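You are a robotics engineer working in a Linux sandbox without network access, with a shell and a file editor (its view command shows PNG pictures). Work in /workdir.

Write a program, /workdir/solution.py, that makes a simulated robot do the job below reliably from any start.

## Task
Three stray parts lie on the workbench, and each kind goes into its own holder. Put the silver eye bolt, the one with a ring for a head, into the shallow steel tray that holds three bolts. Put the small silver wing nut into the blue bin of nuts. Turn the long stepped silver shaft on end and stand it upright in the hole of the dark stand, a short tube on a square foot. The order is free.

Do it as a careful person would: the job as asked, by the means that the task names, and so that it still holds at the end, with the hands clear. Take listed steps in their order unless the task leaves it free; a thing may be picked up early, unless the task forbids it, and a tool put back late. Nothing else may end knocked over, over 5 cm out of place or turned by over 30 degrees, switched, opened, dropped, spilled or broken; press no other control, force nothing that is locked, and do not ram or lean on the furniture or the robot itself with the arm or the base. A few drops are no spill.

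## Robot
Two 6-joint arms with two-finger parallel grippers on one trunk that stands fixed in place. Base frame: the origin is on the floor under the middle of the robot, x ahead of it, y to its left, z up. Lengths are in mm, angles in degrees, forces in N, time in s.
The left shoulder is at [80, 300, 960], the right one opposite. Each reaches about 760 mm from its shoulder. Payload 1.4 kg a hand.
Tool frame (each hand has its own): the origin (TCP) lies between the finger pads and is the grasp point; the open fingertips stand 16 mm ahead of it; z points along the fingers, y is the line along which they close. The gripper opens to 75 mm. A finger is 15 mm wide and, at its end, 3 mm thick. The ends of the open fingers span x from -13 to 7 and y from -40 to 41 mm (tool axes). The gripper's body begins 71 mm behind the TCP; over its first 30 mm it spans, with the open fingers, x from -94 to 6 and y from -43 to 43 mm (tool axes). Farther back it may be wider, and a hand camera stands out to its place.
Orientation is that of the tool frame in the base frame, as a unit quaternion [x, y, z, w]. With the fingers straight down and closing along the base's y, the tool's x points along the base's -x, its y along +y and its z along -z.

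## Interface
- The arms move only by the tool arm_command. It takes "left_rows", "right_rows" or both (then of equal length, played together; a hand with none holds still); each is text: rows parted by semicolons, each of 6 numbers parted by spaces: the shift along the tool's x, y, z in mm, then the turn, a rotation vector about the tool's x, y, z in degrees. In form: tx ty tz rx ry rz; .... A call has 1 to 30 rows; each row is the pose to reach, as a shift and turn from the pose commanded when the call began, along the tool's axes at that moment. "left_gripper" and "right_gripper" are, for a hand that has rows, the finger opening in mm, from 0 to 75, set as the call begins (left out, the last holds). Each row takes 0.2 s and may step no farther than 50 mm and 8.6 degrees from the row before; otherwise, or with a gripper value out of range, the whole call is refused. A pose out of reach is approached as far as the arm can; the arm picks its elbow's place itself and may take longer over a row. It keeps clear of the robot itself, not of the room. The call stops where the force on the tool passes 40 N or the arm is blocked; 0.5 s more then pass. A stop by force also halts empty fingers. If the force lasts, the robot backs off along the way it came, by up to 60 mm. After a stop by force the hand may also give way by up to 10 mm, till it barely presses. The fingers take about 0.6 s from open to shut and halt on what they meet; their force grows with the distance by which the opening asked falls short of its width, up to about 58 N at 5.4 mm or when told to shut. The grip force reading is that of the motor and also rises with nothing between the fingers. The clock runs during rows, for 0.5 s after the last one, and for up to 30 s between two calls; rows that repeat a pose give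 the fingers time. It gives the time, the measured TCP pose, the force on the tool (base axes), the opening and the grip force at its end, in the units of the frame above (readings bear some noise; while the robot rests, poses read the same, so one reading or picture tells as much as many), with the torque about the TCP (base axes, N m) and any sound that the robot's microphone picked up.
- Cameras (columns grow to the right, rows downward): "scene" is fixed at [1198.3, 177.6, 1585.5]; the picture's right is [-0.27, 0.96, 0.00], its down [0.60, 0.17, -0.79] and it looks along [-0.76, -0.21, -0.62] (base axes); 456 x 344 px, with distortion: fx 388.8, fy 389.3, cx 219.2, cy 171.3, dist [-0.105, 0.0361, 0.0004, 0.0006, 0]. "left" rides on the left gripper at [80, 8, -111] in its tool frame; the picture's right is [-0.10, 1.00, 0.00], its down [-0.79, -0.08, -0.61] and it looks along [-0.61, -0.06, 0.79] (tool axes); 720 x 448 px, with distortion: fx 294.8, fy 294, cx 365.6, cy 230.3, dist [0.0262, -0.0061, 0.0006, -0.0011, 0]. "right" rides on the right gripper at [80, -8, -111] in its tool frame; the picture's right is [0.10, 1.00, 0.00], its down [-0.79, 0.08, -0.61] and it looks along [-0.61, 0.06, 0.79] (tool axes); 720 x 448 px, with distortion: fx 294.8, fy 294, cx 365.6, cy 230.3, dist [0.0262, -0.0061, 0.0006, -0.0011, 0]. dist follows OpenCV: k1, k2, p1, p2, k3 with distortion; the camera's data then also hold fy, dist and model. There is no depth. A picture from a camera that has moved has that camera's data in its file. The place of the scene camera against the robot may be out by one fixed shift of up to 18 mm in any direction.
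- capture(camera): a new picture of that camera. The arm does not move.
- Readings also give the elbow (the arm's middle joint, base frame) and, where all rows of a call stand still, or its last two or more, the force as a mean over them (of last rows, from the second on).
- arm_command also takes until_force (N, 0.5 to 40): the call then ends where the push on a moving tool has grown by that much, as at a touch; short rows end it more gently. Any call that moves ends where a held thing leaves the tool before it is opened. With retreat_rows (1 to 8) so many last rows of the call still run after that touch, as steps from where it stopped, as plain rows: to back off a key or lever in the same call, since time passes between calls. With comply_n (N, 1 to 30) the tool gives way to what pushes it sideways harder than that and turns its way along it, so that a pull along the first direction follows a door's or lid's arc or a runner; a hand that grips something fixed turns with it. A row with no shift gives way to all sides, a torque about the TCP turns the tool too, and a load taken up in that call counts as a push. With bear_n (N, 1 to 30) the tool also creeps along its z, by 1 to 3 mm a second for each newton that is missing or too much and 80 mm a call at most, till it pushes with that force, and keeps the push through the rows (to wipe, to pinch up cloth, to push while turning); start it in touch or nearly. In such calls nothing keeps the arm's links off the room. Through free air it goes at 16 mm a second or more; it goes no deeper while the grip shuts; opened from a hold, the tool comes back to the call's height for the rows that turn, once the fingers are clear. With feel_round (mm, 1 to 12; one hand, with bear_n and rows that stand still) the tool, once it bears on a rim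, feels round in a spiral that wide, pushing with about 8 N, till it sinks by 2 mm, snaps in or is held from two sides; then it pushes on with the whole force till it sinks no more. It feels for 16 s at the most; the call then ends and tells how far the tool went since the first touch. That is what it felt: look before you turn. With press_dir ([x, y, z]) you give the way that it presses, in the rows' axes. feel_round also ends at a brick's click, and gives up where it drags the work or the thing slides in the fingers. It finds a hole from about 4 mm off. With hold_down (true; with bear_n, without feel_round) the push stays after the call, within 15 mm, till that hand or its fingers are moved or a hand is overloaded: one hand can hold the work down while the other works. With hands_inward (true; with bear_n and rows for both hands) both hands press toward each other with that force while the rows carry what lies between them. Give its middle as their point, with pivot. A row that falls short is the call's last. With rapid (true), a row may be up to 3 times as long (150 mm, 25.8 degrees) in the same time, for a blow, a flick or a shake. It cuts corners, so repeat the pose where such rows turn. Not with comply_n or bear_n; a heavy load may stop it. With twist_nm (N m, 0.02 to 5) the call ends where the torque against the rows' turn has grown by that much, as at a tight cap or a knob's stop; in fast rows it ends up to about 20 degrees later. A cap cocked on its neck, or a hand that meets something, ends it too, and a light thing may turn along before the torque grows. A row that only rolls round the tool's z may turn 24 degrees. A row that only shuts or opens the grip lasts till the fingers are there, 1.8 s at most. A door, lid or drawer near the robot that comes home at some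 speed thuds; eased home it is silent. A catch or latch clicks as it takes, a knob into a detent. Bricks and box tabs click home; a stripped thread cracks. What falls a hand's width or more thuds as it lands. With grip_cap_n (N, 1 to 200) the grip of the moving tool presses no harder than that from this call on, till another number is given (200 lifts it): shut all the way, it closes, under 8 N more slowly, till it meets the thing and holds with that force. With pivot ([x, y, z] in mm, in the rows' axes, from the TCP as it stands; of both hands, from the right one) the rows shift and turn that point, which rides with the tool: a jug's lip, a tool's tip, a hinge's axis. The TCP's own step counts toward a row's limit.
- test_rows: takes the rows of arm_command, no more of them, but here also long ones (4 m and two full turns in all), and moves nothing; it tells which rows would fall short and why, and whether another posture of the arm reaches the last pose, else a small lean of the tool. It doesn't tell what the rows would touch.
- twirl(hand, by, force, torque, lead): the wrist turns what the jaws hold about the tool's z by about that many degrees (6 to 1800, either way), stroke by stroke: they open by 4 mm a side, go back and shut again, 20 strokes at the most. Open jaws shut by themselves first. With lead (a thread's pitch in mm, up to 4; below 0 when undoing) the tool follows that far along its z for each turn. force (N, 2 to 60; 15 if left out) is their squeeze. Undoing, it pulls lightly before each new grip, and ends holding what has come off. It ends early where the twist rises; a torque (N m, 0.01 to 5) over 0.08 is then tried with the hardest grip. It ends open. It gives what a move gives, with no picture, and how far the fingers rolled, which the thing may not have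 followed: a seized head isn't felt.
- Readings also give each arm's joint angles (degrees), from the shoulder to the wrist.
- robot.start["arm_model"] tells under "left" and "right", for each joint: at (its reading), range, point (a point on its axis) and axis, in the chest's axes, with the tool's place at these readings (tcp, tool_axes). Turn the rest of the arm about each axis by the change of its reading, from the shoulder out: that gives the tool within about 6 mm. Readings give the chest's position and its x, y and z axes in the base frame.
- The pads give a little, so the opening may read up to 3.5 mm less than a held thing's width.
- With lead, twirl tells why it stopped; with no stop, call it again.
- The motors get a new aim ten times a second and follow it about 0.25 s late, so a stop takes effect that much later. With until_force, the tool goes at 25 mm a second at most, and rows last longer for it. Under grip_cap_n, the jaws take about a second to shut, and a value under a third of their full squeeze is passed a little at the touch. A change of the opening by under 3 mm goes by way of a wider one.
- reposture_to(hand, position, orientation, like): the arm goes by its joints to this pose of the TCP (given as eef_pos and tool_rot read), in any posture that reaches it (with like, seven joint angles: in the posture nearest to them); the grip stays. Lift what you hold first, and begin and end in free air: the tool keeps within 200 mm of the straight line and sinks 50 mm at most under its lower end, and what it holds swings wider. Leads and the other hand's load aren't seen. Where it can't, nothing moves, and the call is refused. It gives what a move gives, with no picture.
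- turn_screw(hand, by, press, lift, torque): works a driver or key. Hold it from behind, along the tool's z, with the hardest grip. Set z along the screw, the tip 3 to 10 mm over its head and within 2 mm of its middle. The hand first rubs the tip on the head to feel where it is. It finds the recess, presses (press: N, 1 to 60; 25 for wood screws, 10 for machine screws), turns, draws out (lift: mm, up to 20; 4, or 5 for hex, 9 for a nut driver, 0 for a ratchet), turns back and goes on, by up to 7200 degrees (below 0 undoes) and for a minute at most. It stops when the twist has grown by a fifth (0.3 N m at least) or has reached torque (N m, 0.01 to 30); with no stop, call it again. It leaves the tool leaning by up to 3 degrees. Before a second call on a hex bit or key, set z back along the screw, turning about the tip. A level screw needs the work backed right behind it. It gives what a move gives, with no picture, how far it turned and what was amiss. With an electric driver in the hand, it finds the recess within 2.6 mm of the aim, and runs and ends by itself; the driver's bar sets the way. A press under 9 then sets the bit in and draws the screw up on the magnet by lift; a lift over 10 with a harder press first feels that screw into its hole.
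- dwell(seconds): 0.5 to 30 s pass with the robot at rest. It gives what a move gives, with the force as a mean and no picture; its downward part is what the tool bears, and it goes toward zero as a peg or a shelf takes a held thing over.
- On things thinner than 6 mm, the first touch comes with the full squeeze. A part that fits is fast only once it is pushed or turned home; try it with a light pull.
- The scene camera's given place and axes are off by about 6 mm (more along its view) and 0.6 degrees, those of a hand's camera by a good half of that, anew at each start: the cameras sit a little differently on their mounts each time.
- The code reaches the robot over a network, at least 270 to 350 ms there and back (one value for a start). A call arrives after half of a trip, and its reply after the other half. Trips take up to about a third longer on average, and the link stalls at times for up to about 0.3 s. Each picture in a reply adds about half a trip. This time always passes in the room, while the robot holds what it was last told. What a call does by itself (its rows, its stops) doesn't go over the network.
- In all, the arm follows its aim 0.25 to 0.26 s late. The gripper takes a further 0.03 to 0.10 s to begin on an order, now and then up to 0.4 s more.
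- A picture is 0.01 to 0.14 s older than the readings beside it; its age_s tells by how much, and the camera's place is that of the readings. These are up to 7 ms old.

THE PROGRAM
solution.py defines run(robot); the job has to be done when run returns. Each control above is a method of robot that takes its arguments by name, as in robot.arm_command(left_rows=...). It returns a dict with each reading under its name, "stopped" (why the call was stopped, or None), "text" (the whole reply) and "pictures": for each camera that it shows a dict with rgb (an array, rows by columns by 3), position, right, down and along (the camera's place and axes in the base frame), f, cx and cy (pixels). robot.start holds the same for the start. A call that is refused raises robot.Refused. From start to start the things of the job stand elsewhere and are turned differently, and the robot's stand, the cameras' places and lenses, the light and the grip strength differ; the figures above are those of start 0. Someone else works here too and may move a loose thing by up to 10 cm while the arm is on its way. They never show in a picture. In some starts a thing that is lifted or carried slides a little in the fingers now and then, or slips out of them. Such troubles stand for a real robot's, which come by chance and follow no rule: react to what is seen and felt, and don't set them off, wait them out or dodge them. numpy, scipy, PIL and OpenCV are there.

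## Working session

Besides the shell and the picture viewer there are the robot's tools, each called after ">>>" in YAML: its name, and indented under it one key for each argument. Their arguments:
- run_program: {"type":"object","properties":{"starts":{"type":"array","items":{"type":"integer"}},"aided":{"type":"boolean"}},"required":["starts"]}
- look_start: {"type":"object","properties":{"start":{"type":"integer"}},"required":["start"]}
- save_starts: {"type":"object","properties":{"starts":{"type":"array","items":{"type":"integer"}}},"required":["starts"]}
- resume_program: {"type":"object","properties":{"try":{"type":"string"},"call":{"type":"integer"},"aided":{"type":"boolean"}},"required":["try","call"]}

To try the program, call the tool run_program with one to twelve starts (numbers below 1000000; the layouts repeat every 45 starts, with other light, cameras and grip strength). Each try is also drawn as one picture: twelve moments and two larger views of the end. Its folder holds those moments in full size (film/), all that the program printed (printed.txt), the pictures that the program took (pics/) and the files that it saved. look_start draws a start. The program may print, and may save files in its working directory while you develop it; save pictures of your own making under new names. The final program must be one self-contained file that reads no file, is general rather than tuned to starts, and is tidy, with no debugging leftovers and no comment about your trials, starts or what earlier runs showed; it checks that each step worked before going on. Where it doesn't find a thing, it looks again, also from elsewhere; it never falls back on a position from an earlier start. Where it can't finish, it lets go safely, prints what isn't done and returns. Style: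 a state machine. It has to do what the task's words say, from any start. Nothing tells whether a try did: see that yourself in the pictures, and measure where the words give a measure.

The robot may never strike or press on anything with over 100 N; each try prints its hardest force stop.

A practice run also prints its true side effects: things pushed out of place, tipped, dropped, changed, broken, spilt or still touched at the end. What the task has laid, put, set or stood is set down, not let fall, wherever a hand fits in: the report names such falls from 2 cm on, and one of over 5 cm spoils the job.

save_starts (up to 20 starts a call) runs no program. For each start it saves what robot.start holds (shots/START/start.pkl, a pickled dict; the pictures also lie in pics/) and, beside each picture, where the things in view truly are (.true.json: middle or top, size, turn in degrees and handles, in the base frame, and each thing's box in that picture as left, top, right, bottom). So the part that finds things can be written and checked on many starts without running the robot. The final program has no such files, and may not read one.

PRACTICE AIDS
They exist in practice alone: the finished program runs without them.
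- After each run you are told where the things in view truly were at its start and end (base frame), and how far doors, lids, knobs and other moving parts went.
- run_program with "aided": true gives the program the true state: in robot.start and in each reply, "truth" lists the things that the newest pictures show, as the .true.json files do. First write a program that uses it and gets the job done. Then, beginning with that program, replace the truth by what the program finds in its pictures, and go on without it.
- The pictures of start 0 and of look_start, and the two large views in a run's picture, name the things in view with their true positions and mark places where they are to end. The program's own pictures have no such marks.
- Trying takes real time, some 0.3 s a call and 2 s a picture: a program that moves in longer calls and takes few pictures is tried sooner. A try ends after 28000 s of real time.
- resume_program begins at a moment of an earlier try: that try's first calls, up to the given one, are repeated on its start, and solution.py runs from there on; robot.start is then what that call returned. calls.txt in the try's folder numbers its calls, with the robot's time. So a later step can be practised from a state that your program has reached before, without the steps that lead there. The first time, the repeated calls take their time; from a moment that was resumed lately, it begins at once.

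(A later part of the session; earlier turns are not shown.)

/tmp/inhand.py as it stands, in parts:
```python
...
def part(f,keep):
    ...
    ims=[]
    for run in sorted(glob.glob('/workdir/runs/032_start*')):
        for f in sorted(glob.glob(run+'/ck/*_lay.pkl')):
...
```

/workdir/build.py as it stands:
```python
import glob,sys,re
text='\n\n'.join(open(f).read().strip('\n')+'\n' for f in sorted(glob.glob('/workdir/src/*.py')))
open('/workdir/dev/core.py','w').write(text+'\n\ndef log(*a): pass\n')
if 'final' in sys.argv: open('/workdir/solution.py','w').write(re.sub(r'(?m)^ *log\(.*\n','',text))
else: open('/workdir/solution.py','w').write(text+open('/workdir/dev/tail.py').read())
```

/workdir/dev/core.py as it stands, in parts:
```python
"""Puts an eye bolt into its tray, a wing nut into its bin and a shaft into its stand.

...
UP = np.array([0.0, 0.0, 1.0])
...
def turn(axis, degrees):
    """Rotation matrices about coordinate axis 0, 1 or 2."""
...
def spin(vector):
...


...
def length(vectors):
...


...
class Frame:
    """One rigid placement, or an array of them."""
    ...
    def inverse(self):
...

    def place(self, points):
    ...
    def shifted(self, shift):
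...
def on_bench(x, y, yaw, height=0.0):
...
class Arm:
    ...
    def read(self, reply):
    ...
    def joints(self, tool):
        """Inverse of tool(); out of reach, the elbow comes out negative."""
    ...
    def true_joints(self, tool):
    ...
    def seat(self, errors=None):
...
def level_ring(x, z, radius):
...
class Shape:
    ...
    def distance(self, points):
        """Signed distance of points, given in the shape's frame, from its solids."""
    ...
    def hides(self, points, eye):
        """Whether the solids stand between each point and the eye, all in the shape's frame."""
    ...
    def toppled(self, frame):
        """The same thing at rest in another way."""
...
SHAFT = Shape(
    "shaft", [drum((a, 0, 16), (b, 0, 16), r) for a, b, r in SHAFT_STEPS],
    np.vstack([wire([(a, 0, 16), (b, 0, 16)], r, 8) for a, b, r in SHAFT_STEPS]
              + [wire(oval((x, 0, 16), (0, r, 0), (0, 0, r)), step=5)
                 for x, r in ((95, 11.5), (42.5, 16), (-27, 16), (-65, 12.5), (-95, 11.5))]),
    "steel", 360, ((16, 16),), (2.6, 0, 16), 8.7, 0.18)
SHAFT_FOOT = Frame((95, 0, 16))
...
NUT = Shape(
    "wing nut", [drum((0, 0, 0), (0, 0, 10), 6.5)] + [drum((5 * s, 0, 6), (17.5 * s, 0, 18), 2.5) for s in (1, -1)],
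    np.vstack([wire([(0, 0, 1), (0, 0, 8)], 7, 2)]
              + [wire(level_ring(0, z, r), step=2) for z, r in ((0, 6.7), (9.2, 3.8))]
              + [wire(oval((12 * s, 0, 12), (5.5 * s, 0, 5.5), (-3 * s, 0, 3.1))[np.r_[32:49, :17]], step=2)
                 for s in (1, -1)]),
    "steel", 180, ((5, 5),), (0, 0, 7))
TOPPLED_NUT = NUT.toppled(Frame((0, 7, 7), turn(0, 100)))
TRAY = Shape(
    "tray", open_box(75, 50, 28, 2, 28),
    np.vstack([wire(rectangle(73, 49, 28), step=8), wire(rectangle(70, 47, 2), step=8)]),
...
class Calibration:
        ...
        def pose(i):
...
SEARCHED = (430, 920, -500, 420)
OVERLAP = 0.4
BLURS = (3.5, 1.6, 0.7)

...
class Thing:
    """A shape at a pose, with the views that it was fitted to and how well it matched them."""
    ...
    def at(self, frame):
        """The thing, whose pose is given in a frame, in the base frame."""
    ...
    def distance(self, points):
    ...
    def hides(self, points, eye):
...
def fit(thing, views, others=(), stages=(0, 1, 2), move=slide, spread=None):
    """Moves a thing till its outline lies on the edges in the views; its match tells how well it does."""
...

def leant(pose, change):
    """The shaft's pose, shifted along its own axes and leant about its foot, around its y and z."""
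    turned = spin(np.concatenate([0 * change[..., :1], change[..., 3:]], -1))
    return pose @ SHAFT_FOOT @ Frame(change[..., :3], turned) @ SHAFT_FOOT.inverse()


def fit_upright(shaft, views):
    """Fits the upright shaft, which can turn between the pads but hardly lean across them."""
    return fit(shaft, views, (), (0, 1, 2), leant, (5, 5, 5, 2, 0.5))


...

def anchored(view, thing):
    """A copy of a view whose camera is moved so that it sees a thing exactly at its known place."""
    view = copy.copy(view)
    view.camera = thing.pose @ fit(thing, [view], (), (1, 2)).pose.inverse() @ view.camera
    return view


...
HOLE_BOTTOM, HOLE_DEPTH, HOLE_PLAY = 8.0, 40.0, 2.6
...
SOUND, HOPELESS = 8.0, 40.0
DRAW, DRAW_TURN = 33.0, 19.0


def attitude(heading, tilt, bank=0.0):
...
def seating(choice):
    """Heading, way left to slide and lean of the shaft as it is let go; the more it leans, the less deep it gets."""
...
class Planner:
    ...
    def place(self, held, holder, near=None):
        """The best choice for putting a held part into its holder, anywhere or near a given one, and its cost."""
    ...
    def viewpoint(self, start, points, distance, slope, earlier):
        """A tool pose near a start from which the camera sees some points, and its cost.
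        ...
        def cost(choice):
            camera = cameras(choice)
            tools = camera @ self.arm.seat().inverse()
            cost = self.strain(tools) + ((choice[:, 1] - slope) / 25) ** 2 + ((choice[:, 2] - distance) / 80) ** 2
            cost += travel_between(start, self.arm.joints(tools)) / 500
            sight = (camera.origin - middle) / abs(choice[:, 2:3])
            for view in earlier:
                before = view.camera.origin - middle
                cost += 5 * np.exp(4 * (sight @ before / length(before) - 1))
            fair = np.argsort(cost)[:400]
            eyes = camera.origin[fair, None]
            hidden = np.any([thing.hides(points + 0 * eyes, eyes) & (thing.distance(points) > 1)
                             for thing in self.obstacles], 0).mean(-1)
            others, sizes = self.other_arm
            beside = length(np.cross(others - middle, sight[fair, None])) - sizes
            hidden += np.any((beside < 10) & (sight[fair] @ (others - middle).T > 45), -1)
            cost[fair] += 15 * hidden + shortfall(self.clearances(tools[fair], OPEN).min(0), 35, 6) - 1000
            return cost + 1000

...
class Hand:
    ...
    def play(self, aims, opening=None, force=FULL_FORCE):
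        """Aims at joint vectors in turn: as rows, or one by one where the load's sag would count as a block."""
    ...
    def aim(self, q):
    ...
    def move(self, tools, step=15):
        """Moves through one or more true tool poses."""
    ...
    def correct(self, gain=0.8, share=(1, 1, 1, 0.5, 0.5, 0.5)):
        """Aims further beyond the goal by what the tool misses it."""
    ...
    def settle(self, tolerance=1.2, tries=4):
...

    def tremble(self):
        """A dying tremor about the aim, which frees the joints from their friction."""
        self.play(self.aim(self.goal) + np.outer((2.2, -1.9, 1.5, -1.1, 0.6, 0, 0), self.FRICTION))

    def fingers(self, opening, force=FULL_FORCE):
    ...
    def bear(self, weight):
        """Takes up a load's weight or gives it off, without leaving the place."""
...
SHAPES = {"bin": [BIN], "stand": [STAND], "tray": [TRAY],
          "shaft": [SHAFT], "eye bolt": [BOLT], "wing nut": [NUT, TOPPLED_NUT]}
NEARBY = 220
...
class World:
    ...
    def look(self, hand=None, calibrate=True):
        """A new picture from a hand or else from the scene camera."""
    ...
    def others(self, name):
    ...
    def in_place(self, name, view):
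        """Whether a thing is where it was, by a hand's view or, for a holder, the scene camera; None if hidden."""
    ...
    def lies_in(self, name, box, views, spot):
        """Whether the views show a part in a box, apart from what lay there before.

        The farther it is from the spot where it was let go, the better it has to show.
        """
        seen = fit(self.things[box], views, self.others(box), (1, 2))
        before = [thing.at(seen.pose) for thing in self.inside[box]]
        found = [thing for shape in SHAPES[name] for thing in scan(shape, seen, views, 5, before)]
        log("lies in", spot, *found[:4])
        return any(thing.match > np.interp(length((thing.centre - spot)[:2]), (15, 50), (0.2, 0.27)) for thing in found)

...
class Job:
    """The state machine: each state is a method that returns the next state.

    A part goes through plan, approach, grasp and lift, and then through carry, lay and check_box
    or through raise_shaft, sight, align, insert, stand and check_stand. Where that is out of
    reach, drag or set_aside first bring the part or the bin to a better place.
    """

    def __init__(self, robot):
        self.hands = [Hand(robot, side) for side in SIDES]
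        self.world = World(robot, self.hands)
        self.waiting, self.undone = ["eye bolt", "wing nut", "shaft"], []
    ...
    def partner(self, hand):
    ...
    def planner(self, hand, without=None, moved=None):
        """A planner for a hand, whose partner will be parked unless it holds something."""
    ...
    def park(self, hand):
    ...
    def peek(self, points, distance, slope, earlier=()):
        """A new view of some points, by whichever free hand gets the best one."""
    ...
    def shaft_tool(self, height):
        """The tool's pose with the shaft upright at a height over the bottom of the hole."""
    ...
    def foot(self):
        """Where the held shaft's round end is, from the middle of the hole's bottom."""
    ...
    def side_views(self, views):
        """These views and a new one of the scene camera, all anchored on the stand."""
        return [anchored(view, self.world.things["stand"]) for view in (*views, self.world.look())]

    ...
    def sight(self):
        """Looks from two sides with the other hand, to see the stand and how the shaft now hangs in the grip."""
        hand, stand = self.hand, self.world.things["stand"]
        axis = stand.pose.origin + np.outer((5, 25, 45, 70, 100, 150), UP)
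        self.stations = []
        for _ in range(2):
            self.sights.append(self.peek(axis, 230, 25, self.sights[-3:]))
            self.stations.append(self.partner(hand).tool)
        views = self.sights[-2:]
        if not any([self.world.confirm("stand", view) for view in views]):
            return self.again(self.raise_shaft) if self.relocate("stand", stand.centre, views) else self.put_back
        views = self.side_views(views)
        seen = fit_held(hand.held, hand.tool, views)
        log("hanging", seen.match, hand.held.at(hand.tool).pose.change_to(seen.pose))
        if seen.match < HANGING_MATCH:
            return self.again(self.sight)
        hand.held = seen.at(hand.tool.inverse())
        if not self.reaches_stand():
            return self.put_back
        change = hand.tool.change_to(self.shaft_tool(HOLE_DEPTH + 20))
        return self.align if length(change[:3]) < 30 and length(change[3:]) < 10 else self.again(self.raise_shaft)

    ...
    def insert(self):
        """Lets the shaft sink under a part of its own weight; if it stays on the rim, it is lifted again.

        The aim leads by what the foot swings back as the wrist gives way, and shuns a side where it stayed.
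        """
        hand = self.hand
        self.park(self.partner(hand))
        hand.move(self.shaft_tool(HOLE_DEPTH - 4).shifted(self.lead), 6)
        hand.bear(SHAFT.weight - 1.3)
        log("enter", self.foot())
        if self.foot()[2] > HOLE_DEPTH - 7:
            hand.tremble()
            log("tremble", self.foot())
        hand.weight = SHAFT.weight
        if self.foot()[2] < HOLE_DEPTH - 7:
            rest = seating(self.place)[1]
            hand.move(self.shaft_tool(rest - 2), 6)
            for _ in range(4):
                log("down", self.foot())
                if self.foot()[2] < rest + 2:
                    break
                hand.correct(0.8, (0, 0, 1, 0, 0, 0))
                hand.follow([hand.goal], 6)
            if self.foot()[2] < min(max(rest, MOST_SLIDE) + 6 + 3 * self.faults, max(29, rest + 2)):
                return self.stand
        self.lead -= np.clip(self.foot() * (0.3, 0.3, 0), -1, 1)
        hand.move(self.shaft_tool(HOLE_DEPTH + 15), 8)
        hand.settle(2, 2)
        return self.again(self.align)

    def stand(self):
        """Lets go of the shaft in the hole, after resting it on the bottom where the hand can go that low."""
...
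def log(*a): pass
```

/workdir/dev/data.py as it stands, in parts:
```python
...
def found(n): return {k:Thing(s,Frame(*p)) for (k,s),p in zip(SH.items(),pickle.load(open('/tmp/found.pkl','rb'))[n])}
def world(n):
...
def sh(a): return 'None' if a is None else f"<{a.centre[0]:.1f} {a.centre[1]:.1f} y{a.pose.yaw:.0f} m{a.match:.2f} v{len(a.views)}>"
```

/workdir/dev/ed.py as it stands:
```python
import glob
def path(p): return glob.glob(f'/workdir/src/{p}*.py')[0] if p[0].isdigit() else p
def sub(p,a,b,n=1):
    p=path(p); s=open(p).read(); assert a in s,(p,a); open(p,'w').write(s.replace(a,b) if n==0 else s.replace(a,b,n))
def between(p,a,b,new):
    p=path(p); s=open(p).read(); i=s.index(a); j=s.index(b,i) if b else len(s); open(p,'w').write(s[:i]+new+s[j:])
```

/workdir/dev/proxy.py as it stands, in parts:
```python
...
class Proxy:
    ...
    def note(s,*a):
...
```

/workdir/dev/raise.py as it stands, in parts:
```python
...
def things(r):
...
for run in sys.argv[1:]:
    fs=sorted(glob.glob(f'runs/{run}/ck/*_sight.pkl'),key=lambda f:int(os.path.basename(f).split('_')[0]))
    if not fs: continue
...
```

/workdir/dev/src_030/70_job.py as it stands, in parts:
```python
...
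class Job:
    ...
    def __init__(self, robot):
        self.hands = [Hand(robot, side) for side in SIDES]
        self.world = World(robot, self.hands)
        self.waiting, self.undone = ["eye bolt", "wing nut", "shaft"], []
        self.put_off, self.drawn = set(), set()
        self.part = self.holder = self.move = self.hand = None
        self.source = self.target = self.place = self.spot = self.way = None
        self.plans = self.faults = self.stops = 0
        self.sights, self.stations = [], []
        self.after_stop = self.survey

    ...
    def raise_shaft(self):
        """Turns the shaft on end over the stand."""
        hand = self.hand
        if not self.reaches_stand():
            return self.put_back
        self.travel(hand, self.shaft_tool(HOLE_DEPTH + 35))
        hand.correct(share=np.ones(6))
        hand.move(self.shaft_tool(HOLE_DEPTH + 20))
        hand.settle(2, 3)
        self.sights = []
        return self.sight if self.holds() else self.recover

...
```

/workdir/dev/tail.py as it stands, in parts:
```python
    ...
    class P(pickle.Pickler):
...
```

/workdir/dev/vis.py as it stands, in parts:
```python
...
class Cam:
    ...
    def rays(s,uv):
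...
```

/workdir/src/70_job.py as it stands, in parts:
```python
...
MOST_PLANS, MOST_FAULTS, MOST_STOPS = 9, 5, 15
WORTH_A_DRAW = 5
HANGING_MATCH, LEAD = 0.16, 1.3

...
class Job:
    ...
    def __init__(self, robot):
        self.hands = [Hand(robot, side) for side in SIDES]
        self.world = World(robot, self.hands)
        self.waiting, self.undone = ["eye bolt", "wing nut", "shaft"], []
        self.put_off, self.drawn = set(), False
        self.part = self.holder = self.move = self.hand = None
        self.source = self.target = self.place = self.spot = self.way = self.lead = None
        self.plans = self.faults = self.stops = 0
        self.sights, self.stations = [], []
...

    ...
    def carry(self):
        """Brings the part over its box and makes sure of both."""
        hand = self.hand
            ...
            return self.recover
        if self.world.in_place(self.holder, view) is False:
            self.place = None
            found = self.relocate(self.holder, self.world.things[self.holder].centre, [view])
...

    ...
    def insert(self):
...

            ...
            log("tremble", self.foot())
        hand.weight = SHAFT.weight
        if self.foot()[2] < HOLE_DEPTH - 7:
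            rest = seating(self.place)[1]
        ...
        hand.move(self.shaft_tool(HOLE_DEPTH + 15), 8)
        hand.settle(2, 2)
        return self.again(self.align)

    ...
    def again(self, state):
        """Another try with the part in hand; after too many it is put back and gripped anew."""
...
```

```bash
cd /workdir; cat dev/falsefind.py; python - <<'E'
import sys; sys.path.insert(0,'dev')
from ed import *
sub('25',"TOPPLED_NUT = NUT.toppled(Frame((0, 7, 7), turn(0, 100)))\n","TOPPLED_NUT = NUT.toppled(Frame((0, 7, 7), turn(0, 100)))\nLEANING_NUT = NUT.toppled(Frame((-5.4, 0, 5.5), turn(1, 50)))\n")
sub('65','"wing nut": [NUT, TOPPLED_NUT]','"wing nut": [NUT, TOPPLED_NUT, LEANING_NUT]')
between('40','def leant(pose','def fit_upright','''def shaken(pose, change):
    """A pose shifted along its own axes and turned around its y and z."""
    return pose @ Frame(change[..., :3], spin(np.concatenate([0 * change[..., :1], change[..., 3:]], -1)))


''')
sub('40','''    return fit(shaft, views, (), (0, 1, 2), leant, (5, 5, 5, 2, 0.5))''','''    def leant(pose, change):
        return shaken(pose @ SHAFT_FOOT, change) @ SHAFT_FOOT.inverse()

    return fit(shaft, views, (), (0, 1, 2), leant, (5, 5, 5, 2, 0.5))''')
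sub('40','''def anchored(view, thing):''','''def anchored(view, thing, others):''')
sub('40','''fit(thing, [view], (), (1, 2)).pose.inverse() @ view.camera''','''fit(thing, [view], others, (1, 2)).pose.inverse() @ view.camera''')
sub('70','''        return [anchored(view, self.world.things["stand"]) for view in (*views, self.world.look())]''','''        stand, others = self.world.things["stand"], self.world.others("stand")
        return [anchored(view, stand, others) for view in (*views, self.world.look())]''')
E
python build.py; dev/py - <<'E'
from inhand import *
import core
def lg(*a): print(a[0],a[1],*[sh(t)+t.shape.name[:0]+str([NUT,TOPPLED_NUT,LEANING_NUT].index(t.shape)) for t in a[2:]])
core.log=lg
for s,p in((44,(529,-280,869)),(97,(529,-164,875))):
    run=f'032_start{s}'
    fs=sorted(glob.glob(f'/workdir/runs/{run}/ck/*.pkl')); i=[k for k,f in enumerate(fs) if 'check_box' in f][-1]
    a=part(fs[i],1); j=part(fs[i+1],40)
    V=j.world.views[len(a.world.views):][:3]
    for k in (1,2,3): print(a.world.lies_in('wing nut','bin',V[:k],a.spot))
    if s==44:
        for ang in(100,114):
            S=NUT.toppled(Frame((0,7,7),turn(0,ang)))
            b=fit(a.world.things['bin'],V,a.world.others('bin'),(1,2)); print(sh(b))
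            print(ang,[sh(fit(Thing(S,on_bench(p[0],p[1],y,4)),V,[b])) for y in (21,201)])
E
```

```text
from data import *
def depth(t,others):
    m,r=t.balls
    return min((o.beside(m)-r).min() for o in others)
for r in sys.argv[1:]:
    j=ck(r,'*_choose',0); w=j.world; views=w.views[:9]
    for n in('eye bolt','wing nut'):
        others=list(w.things.values()); t=w.things[n]
        found=[(fit(th,views,(),(0,1)),s) for shape in SHAPES[n] for th,s in candidates(shape,views,others,SEARCHED)]
        found=[(fit(th,views,others,(1,2)),s) for th,s in sorted(found,key=lambda p:-p[0].match-.3*p[1])[:6] if w.bench.margin(th.centre[None,None])>0]
        found.sort(key=lambda p:-p[0].match)
        own=[s for th,s in candidates(t.shape,views,w.others(n),np.repeat(t.centre[:2],2)+(-70,70,-70,70),2)]
        print(r,n[:4],f'true m{t.match:.2f} s{own[0]:.2f} d{depth(t,w.others(n)):.0f} |',*[f'm{th.match:.2f} s{s:.2f} d{depth(th,others):.0f};' for th,s in found[:3]],flush=True)
lies in [ 545.6 -296.5  875.7] <506.8 -191.5 y-132 m0.22 v1>0 <482.2 -216.6 y-131 m0.20 v1>0 <649.9 -231.4 y-136 m0.18 v1>0 <594.3 -285.9 y-136 m0.18 v1>0
True
lies in [ 545.6 -296.5  875.7] <490.8 -208.9 y-133 m0.22 v1>0 <506.8 -191.6 y-132 m0.22 v1>0 <559.1 -206.4 y-71 m0.19 v1>0 <510.1 -224.1 y-139 m0.14 v1>0
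False
lies in [ 545.6 -296.5  875.7] <490.8 -208.9 y-133 m0.23 v1>0 <506.8 -191.6 y-132 m0.21 v1>0 <537.3 -209.5 y-159 m0.18 v1>0 <475.2 -229.8 y-87 m0.09 v1>0
False
<580.3 -210.5 y135 m0.39 v3>
100 ['<519.5 -284.7 y14 m0.10 v3>', '<529.7 -282.0 y-158 m0.21 v2>']
<580.3 -210.5 y135 m0.39 v3>
114 ['<521.9 -285.3 y7 m0.10 v3>', '<530.3 -282.7 y-158 m0.23 v2>']
lies in [ 522.8 -166.1  874.9] <556.8 -211.2 y150 m0.25 v1>0 <646.8 -256.6 y114 m0.23 v1>0 <592.3 -268.0 y146 m0.18 v1>0 <614.5 -281.1 y142 m0.17 v1>0
False
lies in [ 522.8 -166.1  874.9] <646.8 -256.5 y114 m0.23 v1>0 <592.3 -267.9 y147 m0.18 v1>0 <497.7 -210.7 y144 m0.17 v1>0 <614.6 -281.0 y142 m0.17 v1>0
True
lies in [ 522.8 -166.1  874.9] <646.8 -256.5 y114 m0.24 v1>0 <592.3 -267.9 y147 m0.18 v1>0 <614.5 -281.1 y142 m0.17 v1>0 <497.7 -210.7 y144 m0.17 v1>0
True
```

```bash
cd /workdir; python - <<'E'
import sys; sys.path.insert(0,'dev')
from ed import *
sub('25',"turn(0, 100)","turn(0, 110)")
sub('65','''        log("lies in", spot, *found[:4])
''','''        log("lies in", spot, *sorted(found, key=lambda thing: length((thing.centre - spot)[:2]))[:3])
''')
sub('50','''            hidden = np.any([thing.hides(points + 0 * eyes, eyes) & (thing.distance(points) > 1)
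                             for thing in self.obstacles], 0).mean(-1)
''','''            rays = (points - eyes) @ camera.axes[fair]
            hidden = [thing.hides(points + 0 * eyes, eyes) & (thing.distance(points) > 1) for thing in self.obstacles]
            hidden = np.any([*hidden, (abs(rays[..., :2]) > rays[..., 2:] * IN_PICTURE).any(-1)], 0).mean(-1)
''')
sub('50','''DRAW, DRAW_TURN = 33.0, 19.0
''','''DRAW, DRAW_TURN = 33.0, 19.0
IN_PICTURE = (1.1, 0.7)
''')
sub('70','''        axis = stand.pose.origin + np.outer((5, 25, 45, 70, 100, 150), UP)
''','''        points = [stand.pose.place(level_ring(0, z, radius)[::8]) for z, radius in ((8, 35), (47, 24))]
        points = np.vstack([*points, stand.pose.origin + np.outer((60, 80, 100, 125, 150), UP)])
''')
sub('70','self.peek(axis, 230, 25','self.peek(points, 230, 25')
E
python build.py; grep -n "def oval" -A8 src/25_shapes.py; dev/py - <<'E'
from inhand import *
import core
def lg(*a): print(a[0],a[1],*[sh(t)+t.shape.name[:0]+str([NUT,TOPPLED_NUT,LEANING_NUT].index(t.shape)) for t in a[2:]])
core.log=lg
for s,p in((44,(529,-280,869)),(97,(529,-164,875))):
    run=f'032_start{s}'
    fs=sorted(glob.glob(f'/workdir/runs/{run}/ck/*.pkl')); i=[k for k,f in enumerate(fs) if 'check_box' in f][-1]
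    a=part(fs[i],1); j=part(fs[i+1],40)
    V=j.world.views[len(a.world.views):][:3]
    for k in (1,2,3): print(a.world.lies_in('wing nut','bin',V[:k],a.spot))
for run in sorted(glob.glob('/workdir/runs/032_start*')):
    j=part(sorted(glob.glob(run+'/ck/*_sight.pkl'))[0],1); stand=j.world.things['stand']; helper=j.partner(j.hand)
    axis = stand.pose.origin + np.outer((5, 25, 45, 70, 100, 150), UP)
    points = [stand.pose.place(level_ring(0, z, radius)[::8]) for z, radius in ((8, 35), (47, 24))]
    points = np.vstack([*points, stand.pose.origin + np.outer((60, 80, 100, 125, 150), UP)])
    for P,lim in((axis,(9,9)),(points,(1.1,.7))):
        core.IN_PICTURE=lim; E=[]; q=helper.goal; out=[]
        for k in range(2):
            tool,c=j.planner(helper).viewpoint(q,P,230,25,E); cam=tool@helper.arm.seat(); q=helper.arm.true_joints(tool)
            class V: camera=cam
            E.append(V); d=cam.origin-stand.pose.origin; out.append(f'b{np.degrees(np.arctan2(d[1],d[0]))%360:.0f} r{length(d[:2]):.0f} z{d[2]:.0f} c{c:.1f}')
        print(run[14:],len(P),out)
E
```

```text
26:def oval(middle, first, second):
27-    angle = np.linspace(0, 2 * np.pi, 49)[:, None]
28-    return middle + np.cos(angle) * first + np.sin(angle) * second
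29-
30-
31-def level_ring(x, z, radius):
32-    return oval((x, 0, z), (radius, 0, 0), (0, radius, 0))
33-
34-
lies in [ 545.6 -296.5  875.7] <534.8 -287.6 y59 m0.25 v1>2 <559.1 -312.1 y73 m0.24 v1>2 <539.3 -272.8 y-114 m0.17 v1>1
True
lies in [ 545.6 -296.5  875.7] <529.8 -285.1 y153 m0.17 v2>2 <530.3 -282.2 y-158 m0.24 v2>1 <509.0 -287.4 y-43 m0.17 v1>2
True
lies in [ 545.6 -296.5  875.7] <529.9 -285.1 y153 m0.17 v2>2 <530.2 -282.3 y-158 m0.24 v2>1 <508.9 -287.1 y-41 m0.16 v1>2
True
lies in [ 522.8 -166.1  874.9] <492.3 -203.1 y17 m0.19 v1>2 <497.1 -210.3 y144 m0.17 v1>0 <557.6 -208.6 y-110 m0.20 v1>2
False
lies in [ 522.8 -166.1  874.9] <526.5 -163.3 y-34 m0.23 v2>2 <492.3 -203.2 y17 m0.19 v1>2 <497.7 -210.7 y144 m0.17 v1>0
True
lies in [ 522.8 -166.1  874.9] <526.5 -164.1 y-31 m0.23 v3>2 <492.2 -203.1 y17 m0.19 v1>2 <490.3 -202.7 y152 m0.18 v1>1
True
032_start100 6 ['b223 r237 z209 c1.6', 'b168 r288 z116 c2.7']
032_start100 19 ['b224 r254 z179 c1.6', 'b168 r251 z117 c2.4']
032_start101 6 ['b233 r247 z178 c1.5', 'b179 r278 z125 c2.6']
032_start101 19 ['b230 r246 z176 c1.7', 'b176 r301 z110 c3.1']
032_start107 6 ['b250 r243 z210 c1.7', 'b182 r310 z181 c3.1']
032_start107 19 ['b235 r275 z234 c2.9', 'b177 r324 z114 c3.6']
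032_start152 6 ['b247 r253 z221 c2.0', 'b175 r313 z85 c3.0']
032_start152 19 ['b243 r274 z212 c2.4', 'b175 r316 z97 c3.1']
032_start43 6 ['b255 r254 z182 c1.7', 'b187 r266 z255 c3.3']
032_start43 19 ['b204 r289 z225 c3.1', 'b264 r275 z210 c3.4']
032_start44 6 ['b237 r249 z187 c1.4', 'b177 r286 z158 c2.5']
032_start44 19 ['b237 r247 z185 c1.6', 'b180 r284 z165 c2.8']
032_start71 6 ['b226 r281 z164 c1.9', 'b177 r312 z161 c3.8']
032_start71 19 ['b208 r302 z132 c2.3', 'b173 r311 z136 c4.7']
032_start91 6 ['b253 r237 z174 c1.3', 'b178 r289 z169 c2.3']
032_start91 19 ['b230 r220 z171 c1.3', 'b170 r292 z127 c2.8']
032_start96 6 ['b234 r254 z194 c1.6', 'b177 r293 z168 c3.0']
032_start96 19 ['b230 r225 z189 c1.5', 'b173 r249 z127 c2.2']
032_start97 6 ['b256 r238 z183 c1.5', 'b187 r301 z203 c3.0']
032_start97 19 ['b250 r246 z177 c1.6', 'b175 r318 z147 c3.1']
032_start98 6 ['b188 r248 z171 c1.2', 'b257 r257 z219 c2.2']
032_start98 19 ['b179 r232 z155 c1.1', 'b226 r249 z116 c2.5']
032_start99 6 ['b173 r241 z163 c1.1', 'b249 r251 z177 c1.5']
032_start99 19 ['b169 r240 z126 c1.3', 'b230 r221 z169 c1.8']
```

```bash
cd /workdir; for r in runs/029_start* runs/031_start* runs/032_start{44,71,91,96,97,98,99,100,101}; do echo "${r:5:12} $(dev/lg ${r:5} | grep -E '^> (enter|tremble|STATE stand)' | sed -E 's/^> //; s/STATE stand shaft/OK/; s/enter /| /; s/tremble /t/' | tr '\n' ' ')"; done
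```

```text
029_start71 | [0.7 -0.5 36.9] t[4.8 0.2 37.9] | [-0.9 1.7 33.5] t[-3.1 2.4 18.8] OK 
029_start74 | [-2. -0. 25.6] OK 
029_start75 | [-2.5 1.6 24.2] OK 
029_start76 | [-1.7 0.7 24.7] OK 
029_start78 | [-1.8 0.5 25.8] OK 
029_start79 | [-0.8 0.5 27.2] OK 
029_start80 | [-2.6 -0.4 41.4] t[-2.6 0.7 39.2] | [-2.9 0.2 39.7] t[-2.9 0.5 36.7] | [-1.7 1.8 38. ] t[-3.4 0.3 25. ] OK 
029_start81 | [-1.5 0.8 34.9] t[-4.2 0.8 17.1] OK 
029_start82 | [0.9 -0.5 38.6] t[-4.9 1.7 7.8] OK 
029_start83 | [-2. -0.4 29.3] OK 
029_start84 | [-1.9 0.5 38.3] t[-1.9 0.8 28.3] OK 
029_start90 | [-0.8 -1.2 47.3] t[-4.8 -0.2 40.1] | [-1.7 0.5 39.6] t[-0.4 0.8 38.8] | [-2.3 0.4 37.5] t[-3.4 -0.2 23.5] OK 
031_start43 | [-3.3 -0.4 36.8] t[-4.7 0.8 24.1] OK 
031_start44 | [-1.9 1. 37.6] t[-3.3 1.5 31.4] OK 
031_start91 | [-2. 0.6 27.9] OK 
032_start44 | [-0.8 1.8 39.7] t[2.2 0.5 39.2] | [-1.6 -1.7 40.7] t[-4.3 -0.7 22.6] OK 
032_start71 | [0.8 -0.9 34. ] t[-2.6 0.6 34.8] | [-0.8 0.2 37.7] t[-1.2 0.5 38.1] | [-0.2 -0.1 37. ] t[-1.7 0.5 31.7] OK 
032_start91 | [-1.4 -0.9 41.3] t[-2.6 0.3 25.4] OK 
032_start96 | [-1.7 0.2 25.8] OK 
032_start97 | [-2.2 -1.1 43.7] t[-2.2 0.6 40.7] | [0.4 -0.9 46.9] t[-1.8 0.3 35.8] | [0.4 -0.1 43.8] t[0.6 1.4 37.6] | [-2. 0.7 42.1] t[-2.9 -0.1 31.9] OK 
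032_start98 | [-1.4 1. 40.4] t[-1.6 1.5 24.7] OK 
032_start99 | [-0. -1.2 37.6] t[4. -4.1 37.2] | [-1.1 1.2 38.2] t[-0.8 3.7 38.9] | [-1.4 -0.6 32.4] OK 
032_start100 | [-1.7 2.1 43.2] t[-1.8 3.7 40.3] | [-2. -0.8 30.7] OK 
032_start101 | [-0.6 1.1 37.4] t[1. 1.8 38.4] | [2. -1. 35.9] t[4.7 -0.2 36.3] | [-2.1 -0. 26.4] OK 
```

```bash
cd /workdir; diff dev/src_030/70_job.py src/70_job.py | grep -A32 -n "self.sights, self.lead" | head -70; for s in 97 99; do W=110 dev/lg 032_start$s | awk '/STATE insert/{f=1} /STATE (align|stand)/{f=0} f' | sed -E 's/ w 3[0-9.]+ [0-9.]+//' | grep -v "^#[0-9]* r n" | head -36; done
```

```text
97:>         self.sights, self.lead = [], turn(2, seating(self.place)[0]) @ (-LEAD, 0, 0)
98-481c486,487
99-<         axis = stand.pose.origin + np.outer((5, 25, 45, 70, 100, 150), UP)
100----
101->         points = [stand.pose.place(level_ring(0, z, radius)[::8]) for z, radius in ((8, 35), (47, 24))]
102->         points = np.vstack([*points, stand.pose.origin + np.outer((60, 80, 100, 125, 150), UP)])
103-484c490
104-<             self.sights.append(self.peek(axis, 230, 25, self.sights[-3:]))
105----
106->             self.sights.append(self.peek(points, 230, 25, self.sights[-3:]))
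107-523c529,532
108-<         """Lets the shaft sink under a part of its own weight; if it stays on the rim, it is lifted again."""
109----
110->         """Lets the shaft sink under a part of its own weight; if it stays on the rim, it is lifted again.
111-> 
112->         The aim leads by what the foot swings back as the wrist gives way, and shuns a side where it stayed.
113->         """
114-526c535
115-<         hand.move(self.shaft_tool(HOLE_DEPTH - 4), 6)
116----
117->         hand.move(self.shaft_tool(HOLE_DEPTH - 4).shifted(self.lead), 6)
118-543a553
119->         self.lead -= np.clip(self.foot() * (0.3, 0.3, 0), -1, 1)
> STATE insert shaft
#196 p pos [747.2, 75.6, 1031.3]
#197 p pos [747.3, 75.6, 1031.6]
#198 p pos [747.9, 75.8, 1033.0] |shaft 755 72 1014 y-18 t0
#199 p pos [746.3, 75.7, 1024.3] |shaft 753 72 1006 y-18 t1
> enter [-2.2 -1.1 43.7]
#200 p pos [749.9, 82.1, 1020.0] |shaft 756 76 1003 y-17 t1
#201 p pos [745.9, 75.3, 1022.1] |shaft 753 73 1003 y-18 t1
#202 p pos [747.5, 79.7, 1020.7] |shaft 753 74 1003 y-17 t1
#203 p pos [746.3, 75.7, 1021.7] |shaft 753 73 1003 y-18 t1
#204 p pos [747.1, 78.0, 1020.5]
#205 p pos [746.6, 76.7, 1021.2]
> tremble [-2.2 0.6 40.7]
#206 p pos [746.5, 76.3, 1021.8]
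#207 p pos [746.3, 76.5, 1022.3]
#208 p pos [746.6, 76.4, 1026.6] |shaft 754 73 1006 y-18 t1
#209 p pos [747.2, 76.5, 1030.1] |shaft 754 73 1011 y-18 t1
#210 p pos [746.9, 76.7, 1034.9] |shaft 754 73 1015 y-18 t1
> STATE insert shaft
#230 p pos [748.1, 77.4, 1033.8] |shaft 754 72 1015 y-18 t1
#231 p pos [748.3, 77.5, 1034.6] |shaft 755 72 1015 y-18 t1
#232 p pos [747.5, 77.6, 1029.5] |shaft 754 72 1012 y-18 t1
> enter [0.4 -0.9 46.9]
#233 p pos [750.8, 83.2, 1020.2] |shaft 757 76 1003 y-17 t0
#234 p pos [746.7, 77.7, 1022.4] |shaft 754 75 1003 y-18 t0
#235 p pos [749.5, 82.6, 1021.1] |shaft 755 76 1004 y-18 t0
#236 p pos [746.5, 77.1, 1019.1] |shaft 754 74 1000 y-18 t1
#237 p pos [747.4, 79.3, 1017.9]
#238 p pos [747.3, 78.7, 1018.4]
> tremble [-1.8 0.3 35.8]
#239 p pos [747.1, 78.7, 1019.4] |shaft 754 74 1001 y-18 t1
#240 p pos [747.0, 78.5, 1020.1]
#241 p pos [748.1, 78.6, 1025.5] |shaft 755 74 1006 y-18 t0
#242 p pos [747.6, 77.9, 1027.9] |shaft 755 74 1008 y-18 t0
#243 p pos [748.2, 78.4, 1033.0] |shaft 755 74 1014 y-18 t0
> STATE insert shaft
> STATE insert shaft
#230 p pos [730.0, -20.4, 1013.6] |shaft 724 -23 1008 y-50 t0
#231 p pos [730.2, -20.6, 1010.0] |shaft 724 -23 1004 y-50 t0
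#232 p pos [730.6, -20.5, 1008.5] |shaft 724 -23 1003 y-50 t0
#233 p pos [730.4, -20.9, 1008.5]
> enter [-0. -1.2 37.6]
#234 p pos [735.6, -19.8, 1008.0] |shaft 728 -25 1003 y-50 t1
#235 p pos [732.4, -23.6, 1009.2]
#236 p pos [734.9, -19.8, 1007.3] |shaft 727 -25 1003 y-50 t1
#237 p pos [732.6, -23.7, 1008.5]
#238 p pos [733.9, -21.3, 1007.8]
#239 p pos [733.1, -22.6, 1008.1]
> tremble [4. -4.1 37.2]
#240 p pos [732.8, -23.2, 1008.9] |shaft 727 -24 1003 y-50 t1
#241 p pos [733.3, -21.9, 1008.8]
#242 p pos [733.1, -21.7, 1009.9]
#243 p pos [733.0, -21.7, 1009.7] |shaft 727 -24 1003 y-50 t0
#244 p pos [732.4, -20.4, 1009.1] |shaft 726 -24 1003 y-50 t1
#245 p pos [730.5, -20.2, 1011.2] |shaft 724 -23 1004 y-50 t2
#246 p pos [729.2, -20.7, 1031.4] |shaft 723 -23 1023 y-50 t1
> STATE insert shaft
#267 p pos [732.4, -17.3, 1018.7] |shaft 725 -22 1011 y-53 t0
#268 p pos [732.4, -17.3, 1012.5] |shaft 725 -22 1005 y-53 t0
#269 p pos [731.7, -17.0, 1009.0] |shaft 724 -22 1003 y-53 t0
> enter [-1.1 1.2 38.2]
#270 p pos [734.3, -13.6, 1009.0] |shaft 726 -19 1003 y-53 t0
#271 p pos [730.9, -18.5, 1009.4]
#272 p pos [733.1, -13.4, 1009.4] |shaft 725 -18 1003 y-53 t0
#273 p pos [731.1, -16.8, 1010.0]
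#274 p pos [732.7, -14.1, 1009.2] |shaft 726 -18 1003 y-53 t0
#275 p pos [732.0, -15.0, 1009.7]
> tremble [-0.8 3.7 38.9]
#276 p pos [732.2, -15.1, 1010.0] |shaft 725 -18 1003 y-53 t0
#277 p pos [732.1, -15.3, 1010.0]
#278 p pos [732.3, -15.6, 1013.6] |shaft 725 -18 1007 y-53 t0
#279 p pos [732.9, -14.3, 1021.6] |shaft 726 -18 1015 y-53 t0
```

```bash
cd /workdir; cat dev/rs; python - <<'E'
import sys; sys.path.insert(0,'dev')
from ed import *
sub('60','''    def tremble(self):
        """A dying tremor about the aim, which frees the joints from their friction."""
        self.play(self.aim(self.goal) + np.outer((2.2, -1.9, 1.5, -1.1, 0.6, 0, 0), self.FRICTION))
''','''    def tremble(self, side):
        """A dying tremor about the aim, slanting to one side, which frees the joints from their friction."""
        sway = self.FRICTION * (side, 1, 1, 1, side, side)
        self.play(self.aim(self.goal) + np.outer((2.2, -1.9, 1.5, -1.1, 0.6, 0, 0), sway))
''')
sub('70',"hand.tremble()","hand.tremble(1)")
E
cat > dev/instest.py <<'E'
# hook for config: capture range of insertion variants
def before(G):
    import numpy as np
    J=G['JOB']; hand=J.hand; HD=G['HOLE_DEPTH']; W=G['SHAFT'].weight; P=G['PROXY']; Frame=G['Frame']; turn=G['turn']
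    J.park(J.partner(hand)); base=hand.trim.copy()
    inside=lambda: J.foot()[2]<HD-7
    def true():
        T={t['name']:t for t in (hand.reply['truth']['things'] if isinstance(hand.reply['truth'],dict) else hand.reply['truth'])}
        return (np.array(T['layshaft']['centre'])-T['shaft stand']['centre']-(0,0,79)) if 'layshaft' in T and 'shaft stand' in T else None
    def step(d):
        hand.play(hand.aim(hand.goal)[None]+d)
    def old():
        hand.tremble(1); return 1
    def cross():
        for k,s in enumerate((1,-1,1,-1)):
            hand.tremble(s)
            if inside(): break
            hand.correct(0.5,(1,1,0,0,0,0))
        return k+1
    def spiral(top=3.4,low=1.0,n=20,per=5):
        for k,a in enumerate(np.linspace(top,low,n)):
            c,s=np.cos(2*np.pi*k/per),np.sin(2*np.pi*k/per)
            step(a*hand.FRICTION*(c,s,s,s,c,c))
            if inside(): break
        step(0)
        return k+1
    def ring(top=14,low=5,n=20,per=5):
        for k,a in enumerate(np.linspace(top,low,n)):
            d=turn(2,360*k/per)@(a,0,0); t=hand.arm.tool(hand.goal)
            step(hand.arm.joints(t.shifted(d))-hand.goal)
            if inside(): break
        step(0)
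        return k+1
    V=dict(old=old,cross=cross,spiral=spiral,ring=ring)
    for off in OFFS:
        for name in NAMES:
            hand.move(J.shaft_tool(HD+8).shifted(np.r_[off,0]),8); hand.settle(1.0,5)
            hand.move(J.shaft_tool(HD-4).shifted(np.r_[off,0]),6); hand.bear(W-1.3); e=J.foot(); n=0
            if not inside(): n=V[name]()
            P.note('> TEST',name,off,'IN' if inside() else 'out',n,e,J.foot(),true())
            hand.weight=W; hand.trim=base.copy()
            hand.move(J.shaft_tool(HD+15),8); hand.settle(2,2)
    raise KeyboardInterrupt
E
python build.py; dev/rs 032_start99 228; cat >> dev/config.py <<'E'
CAP=5000
exec(open('/workdir/dev/instest.py').read())
OFFS=[(0,0),(3.5,0),(-3.5,0),(0,3.5),(0,-3.5)]
NAMES=['old','cross','spiral','ring']
E
cat dev/config.py
```

```text
#!/bin/bash
# rs [RUN CALL [STATE]] : choose checkpoint to resume; no args clears
cd /workdir; sed -i '/^RESUME/d;/^STATE/d' dev/config.py
if [ -n "$1" ]; then f=$(ls -t $PWD/runs/$1/ck/$(printf %03d $2)_${3:-*}.pkl | tail -1); echo "RESUME='$f'" >> dev/config.py; echo $f; fi
python build.py
/workdir/runs/032_start99/ck/228_insert.pkl
CAP=900
RESUME='/workdir/runs/032_start99/ck/228_insert.pkl'
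CAP=5000
exec(open('/workdir/dev/instest.py').read())
OFFS=[(0,0),(3.5,0),(-3.5,0),(0,3.5),(0,-3.5)]
NAMES=['old','cross','spiral','ring']
```

>>> resume_program:
  try: "032_start99"
  call: 228
  aided: true

```text
start 99: the program ran to its end; ended at 1223 s after 563 calls; force stops 0; side effects: layshaft is still touched; picture: runs/033_start99/film.png
truly, at the start (base frame, mm): eye bolt middle [629.0, 10.0, 864.0], turned -84.0 degrees; bolt tray middle [670.0, 150.0, 874.0], turned 0.0 degrees; wing nut middle [555.0, -58.0, 870.0], turned -59.0 degrees; parts bin middle [648.0, -285.0, 922.0], turned -161.0 degrees; layshaft middle [579.0, 130.0, 876.0], turned -94.0 degrees; shaft stand middle [725.0, -23.0, 884.0], turned -58.0 degrees; nut middle [595.0, -240.0, 868.0], turned -115.0 degrees; nut middle [602.0, -265.0, 868.0], turned -46.0 degrees; nut middle [614.0, -306.0, 868.0], turned 23.0 degrees; nut middle [621.0, -219.0, 868.0], turned -138.0 degrees; nut middle [636.0, -264.0, 868.0], turned -69.0 degrees; nut middle [644.0, -290.0, 868.0], turned 0.0 degrees; flange bolt middle [671.0, 177.0, 872.0], turned 0.0 degrees; flange bolt middle [661.0, 150.0, 872.0], turned 0.0 degrees; flange bolt middle [651.0, 123.0, 872.0], turned 0.0 degrees; right workbench drawer middle [787.0, -199.0, 735.0], slid to 0.0 (shut 0.0, open 565.0)
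truly, at the end (base frame, mm): eye bolt middle [712.0, 147.0, 868.0], turned 63.0 degrees; bolt tray middle [671.0, 151.0, 874.0], turned 0.0 degrees; parts bin middle [648.0, -285.0, 922.0], turned -161.0 degrees; layshaft middle [723.0, -25.0, 1013.0], turned -56.0 degrees; shaft stand middle [718.0, -18.0, 884.0], turned -60.0 degrees; flange bolt middle [652.0, 118.0, 871.0], turned 4.0 degrees; flange bolt middle [662.0, 145.0, 871.0], turned 4.0 degrees; idler gear middle [840.0, 130.0, 874.0], turned -90.0 degrees; flange bolt middle [672.0, 183.0, 871.0], turned -4.0 degrees; nut middle [621.0, -219.0, 868.0], turned -138.0 degrees; nut middle [595.0, -240.0, 868.0], turned -115.0 degrees; nut middle [636.0, -264.0, 868.0], turned -69.0 degrees; side cover middle [970.0, 30.0, 864.0], turned -85.0 degrees; nut middle [602.0, -265.0, 868.0], turned -46.0 degrees; nut middle [644.0, -290.0, 868.0], turned 0.0 degrees; nut middle [614.0, -306.0, 868.0], turned 23.0 degrees
truly, parts that move: right workbench drawer slides from 0 (shut) to 565 (open) mm: 0 at the start, 0 to 0 on the way, 0 at the end
```

```bash
cd /workdir; dev/lg 033_start99 | grep TEST
```

```text
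> TEST old (0, 0) IN 1 [0. -1. 37.] [-2.2 1.2 18.5] [1. 0. 20.]
> TEST cross (0, 0) out 4 [-2.8 -0.1 36.4] [-2.5 1.3 34. ] [1. -1. 35.]
> TEST spiral (0, 0) IN 0 [-4.1 1.3 28.4] [-4.1 1.3 28.4] [1. 0. 30.]
> TEST ring (0, 0) out 20 [-3.5 1.1 35.2] [-3.4 -0.4 42.4] [4. -5. 40.]
> TEST old (3.5, 0) out 1 [7.5 -2.8 40.4] [8.9 -2.2 40.7] [11. -6. 40.]
> TEST cross (3.5, 0) out 4 [8.6 -2.8 40.6] [7.3 -2.4 40.4] [10. -4. 40.]
> TEST spiral (3.5, 0) out 20 [8.2 -2.7 41.2] [10.4 -3.4 40.7] [13. -5. 40.]
> TEST ring (3.5, 0) out 1 [6.2 -2. 40.7] [15. -6.6 57.1] [12. -5. 40.]
> TEST old (-3.5, 0) out 1 [-3. -1.5 41.6] [-5.5 -0.2 42. ] [0. -3. 40.]
> TEST cross (-3.5, 0) IN 2 [-5.8 0.6 41.9] [-8.2 4. 32.6] [1. -1. 30.]
> TEST spiral (-3.5, 0) out 20 [-5.1 2.1 42.3] [-9.2 3. 34.6] [1. -1. 33.]
> TEST ring (-3.5, 0) IN 12 [-4.5 -0.7 41.2] [-10.1 4.3 14. ] [3. 0. 11.]
> TEST old (0, 3.5) out 1 [-1.2 3.6 42.3] [-2.4 7.1 41.4] [5. 4. 40.]
> TEST cross (0, 3.5) out 4 [-0.3 3.8 40.9] [-1.4 2.6 41.2] [5. -1. 40.]
> TEST spiral (0, 3.5) out 20 [-1. 4.3 41.8] [-2.2 7.9 42.1] [5. 4. 40.]
> TEST ring (0, 3.5) IN 12 [0.1 3.6 41.7] [-7.7 6.7 16.2] [3. 1. 13.]
> TEST old (0, -3.5) out 1 [1. -4.9 41.3] [-1. -2.9 42.1] [5. -7. 40.]
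> TEST cross (0, -3.5) out 4 [4.2 -6. 40.9] [3.6 -5.5 41.4] [7. -8. 40.]
> TEST spiral (0, -3.5) out 20 [4.5 -5.1 40.5] [7.4 -6.1 41.2] [10. -8. 40.]
> TEST ring (0, -3.5) out 1 [1.5 -5. 41.9] [8.3 -7.7 54.8] [8. -8. 40.]
```

```bash
cd /workdir; python - <<'E'
import sys; sys.path.insert(0,'dev')
from ed import *
sub('70','HANGING_MATCH, LEAD = 0.16, 1.3','HELD_MATCH = 0.16')
sub('70','HANGING_MATCH','HELD_MATCH',0)
sub('70',' = self.way = self.lead = None',' = self.way = None')
sub('70','self.sights, self.lead = [], turn(2, seating(self.place)[0]) @ (-LEAD, 0, 0)','self.sights = []')
between('70','        """Lets the shaft sink under','        hand.weight = SHAFT.weight\n','''        """Lets the shaft sink under a part of its own weight; if it stays on the rim, it is lifted and aimed anew."""
        hand = self.hand
        self.park(self.partner(hand))
        hand.move(self.shaft_tool(HOLE_DEPTH - 4), 6)
        for side, load in ((1, 1.3), (-1, 2.3)):
            if self.foot()[2] > HOLE_DEPTH - 7:
                hand.bear(SHAFT.weight - load)
                log("enter", self.foot())
            if self.foot()[2] > HOLE_DEPTH - 7:
                hand.tremble(side)
                log("tremble", self.foot())
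''')
sub('70','        self.lead -= np.clip(self.foot() * (0.3, 0.3, 0), -1, 1)\n','')
sub('70','''        hand.settle(2, 2)
        return self.again(self.align)''','''        hand.settle(2, 2)
        return self.again(self.sight if self.faults % 2 else self.align)''')
sub('70','''        if self.world.in_place(self.holder, view) is False:
            self.place = None''','''        if self.part == "eye bolt" and self.plans < MOST_PLANS / 2 and hangs_askew(hand.held.at(hand.tool), view):
            return self.put_back
        if self.world.in_place(self.holder, view) is False:
            self.place = None''')
sub('70','"""Brings the part over its box and makes sure of both."""','"""Brings the part over its box and makes sure of both; a bolt that is not held as planned is gripped anew."""')
sub('70','HELD_MATCH = 0.16\n','')
sub('40','OVERLAP = 0.4\n','OVERLAP, HELD_MATCH = 0.4, 0.16\n')
sub('40','def fit_upright(','''def hangs_askew(part, view):
    """Whether a view shows the place where a held part should be, but not the part."""
    seen = fit(part, [view], (), (1, 2), shaken, (4, 3, 3, 5, 5))
    log("in hand", seen.match)
    return bool(seen.views) and seen.match < HELD_MATCH


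def fit_upright(''')
E
echo "CAP=900" > dev/config.py; python build.py; sed -n '/def insert/,/def stand/p' src/70_job.py; for s in 96 99; do W=150 dev/lg 032_start$s | grep -B12 -A10 -m1 "TROUBLE" | grep -v "^  " | cut -c1-200; done
```

```text
    def insert(self):
        """Lets the shaft sink under a part of its own weight; if it stays on the rim, it is lifted and aimed anew."""
        hand = self.hand
        self.park(self.partner(hand))
        hand.move(self.shaft_tool(HOLE_DEPTH - 4), 6)
        for side, load in ((1, 1.3), (-1, 2.3)):
            if self.foot()[2] > HOLE_DEPTH - 7:
                hand.bear(SHAFT.weight - load)
                log("enter", self.foot())
            if self.foot()[2] > HOLE_DEPTH - 7:
                hand.tremble(side)
                log("tremble", self.foot())
        hand.weight = SHAFT.weight
        if self.foot()[2] < HOLE_DEPTH - 7:
            rest = seating(self.place)[1]
            hand.move(self.shaft_tool(rest - 2), 6)
            for _ in range(4):
                log("down", self.foot())
                if self.foot()[2] < rest + 2:
                    break
                hand.correct(0.8, (0, 0, 1, 0, 0, 0))
                hand.follow([hand.goal], 6)
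            if self.foot()[2] < min(max(rest, MOST_SLIDE) + 6 + 3 * self.faults, max(29, rest + 2)):
                return self.stand
        hand.move(self.shaft_tool(HOLE_DEPTH + 15), 8)
        hand.settle(2, 2)
        return self.again(self.sight if self.faults % 2 else self.align)

    def stand(self):
#27 l n 5 pos [490.5, 11.8, 914.3] w 40.1 0.1
#28 l n 3 pos [494.0, 13.8, 899.0] w 40.1 0.1
#29 l n 2 pos [493.9, 13.9, 894.9] w 40.1 0.1
> near [-0.3 0.2 0.4 0.3 0.1 -0. ]
#30 l n 5 pos [495.4, 14.5, 879.6] w 40.1 0.0
> touch 2 -0.73 [0.2 0.2 -1.3 0.3 0.5 0. ]
#31 l n 5 {'g': 0.0} pos [495.3, 14.8, 879.5] w 6.2 52.0 |bolt 519 23 864 y-165 t0
> width 6.20
> STATE lift eye bolt
#32 l n 9 pos [520.6, 11.4, 937.4] w 0.0 40.2 |bolt 526 12 864 y-168 t0
> STATE recover eye bolt
#33 p pos [519.7, 11.3, 936.4] w 0.0 39.9 stopped (left hand): the held thing left the tool; the commanded pose is now the measured one
> TROUBLE Traceback (most recent call last):
 File "solution.py", line 1697, in run
 state = state()
 File "solution.py", line 2242, in recover
 hand.resume()
 ~~~~~~~~~~~^^
 File "solution.py", line 1528, in resume
 self.send_pose(self.arm.tool(self.within_limits(self.aim(self.goal))))
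 ~~~~~~~~~~~~~~^^^^^^^^^^^^^^^^^^^^^^^^^^^^^^^^^^^^^^^^^^^^^^^^^^^^^^^^
 File "solution.py", line 1448, in send_pose
 self.send(self.robot.reposture_to, pose, hand=self.side, position=pose.origin.tolist(),
> STATE grasp eye bolt
#26 l n 2 {'g': 40.0} cpu 8.7 pos [613.9, 31.3, 940.4] w 40.2 0.0
#27 l n 5 pos [619.9, 20.7, 909.9] w 40.2 0.2
#28 l n 3 pos [623.8, 14.6, 891.4] w 40.2 0.1
#29 l n 2 pos [624.3, 13.9, 890.6] w 40.2 0.1
> near [0. -0.6 -0.2 0.2 -0.2 0.1]
#30 l n 5 pos [628.5, 8.5, 875.1] w 40.2 0.0
> touch 2 -0.37 [-0.5 -0.1 -1.6 0.4 -0.1 0.1]
#31 l n 5 {'g': 0.0} pos [630.3, 7.6, 876.6] w 6.3 55.9 |bolt 630 6 864 y-51 t2
> width 6.30
> STATE lift eye bolt
#32 l n 10 pos [657.1, 4.1, 917.8] w 0.0 43.1 stopped in row 10 (left hand): the held thing left the tool; the commanded pose is now the measured one 
> TROUBLE Traceback (most recent call last):
 File "solution.py", line 1697, in run
 state = state()
 File "solution.py", line 1994, in lift
 hand.move(self.planner(hand).way_out(self.way[0], hand.width, hand.held, 60)[1:], 10)
 ~~~~~~~~~^^^^^^^^^^^^^^^^^^^^^^^^^^^^^^^^^^^^^^^^^^^^^^^^^^^^^^^^^^^^^^^^^^^^^^^^^^^^
 File "solution.py", line 1482, in move
 self.follow(self.arm.true_joints(tools).reshape(-1, 6), step)
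 ~~~~~~~~~~~^^^^^^^^^^^^^^^^^^^^^^^^^^^^^^^^^^^^^^^^^^^^^^^^^^
 File "solution.py", line 1478, in follow
 self.play(np.vstack([aims, aims[-1]]), opening)
```

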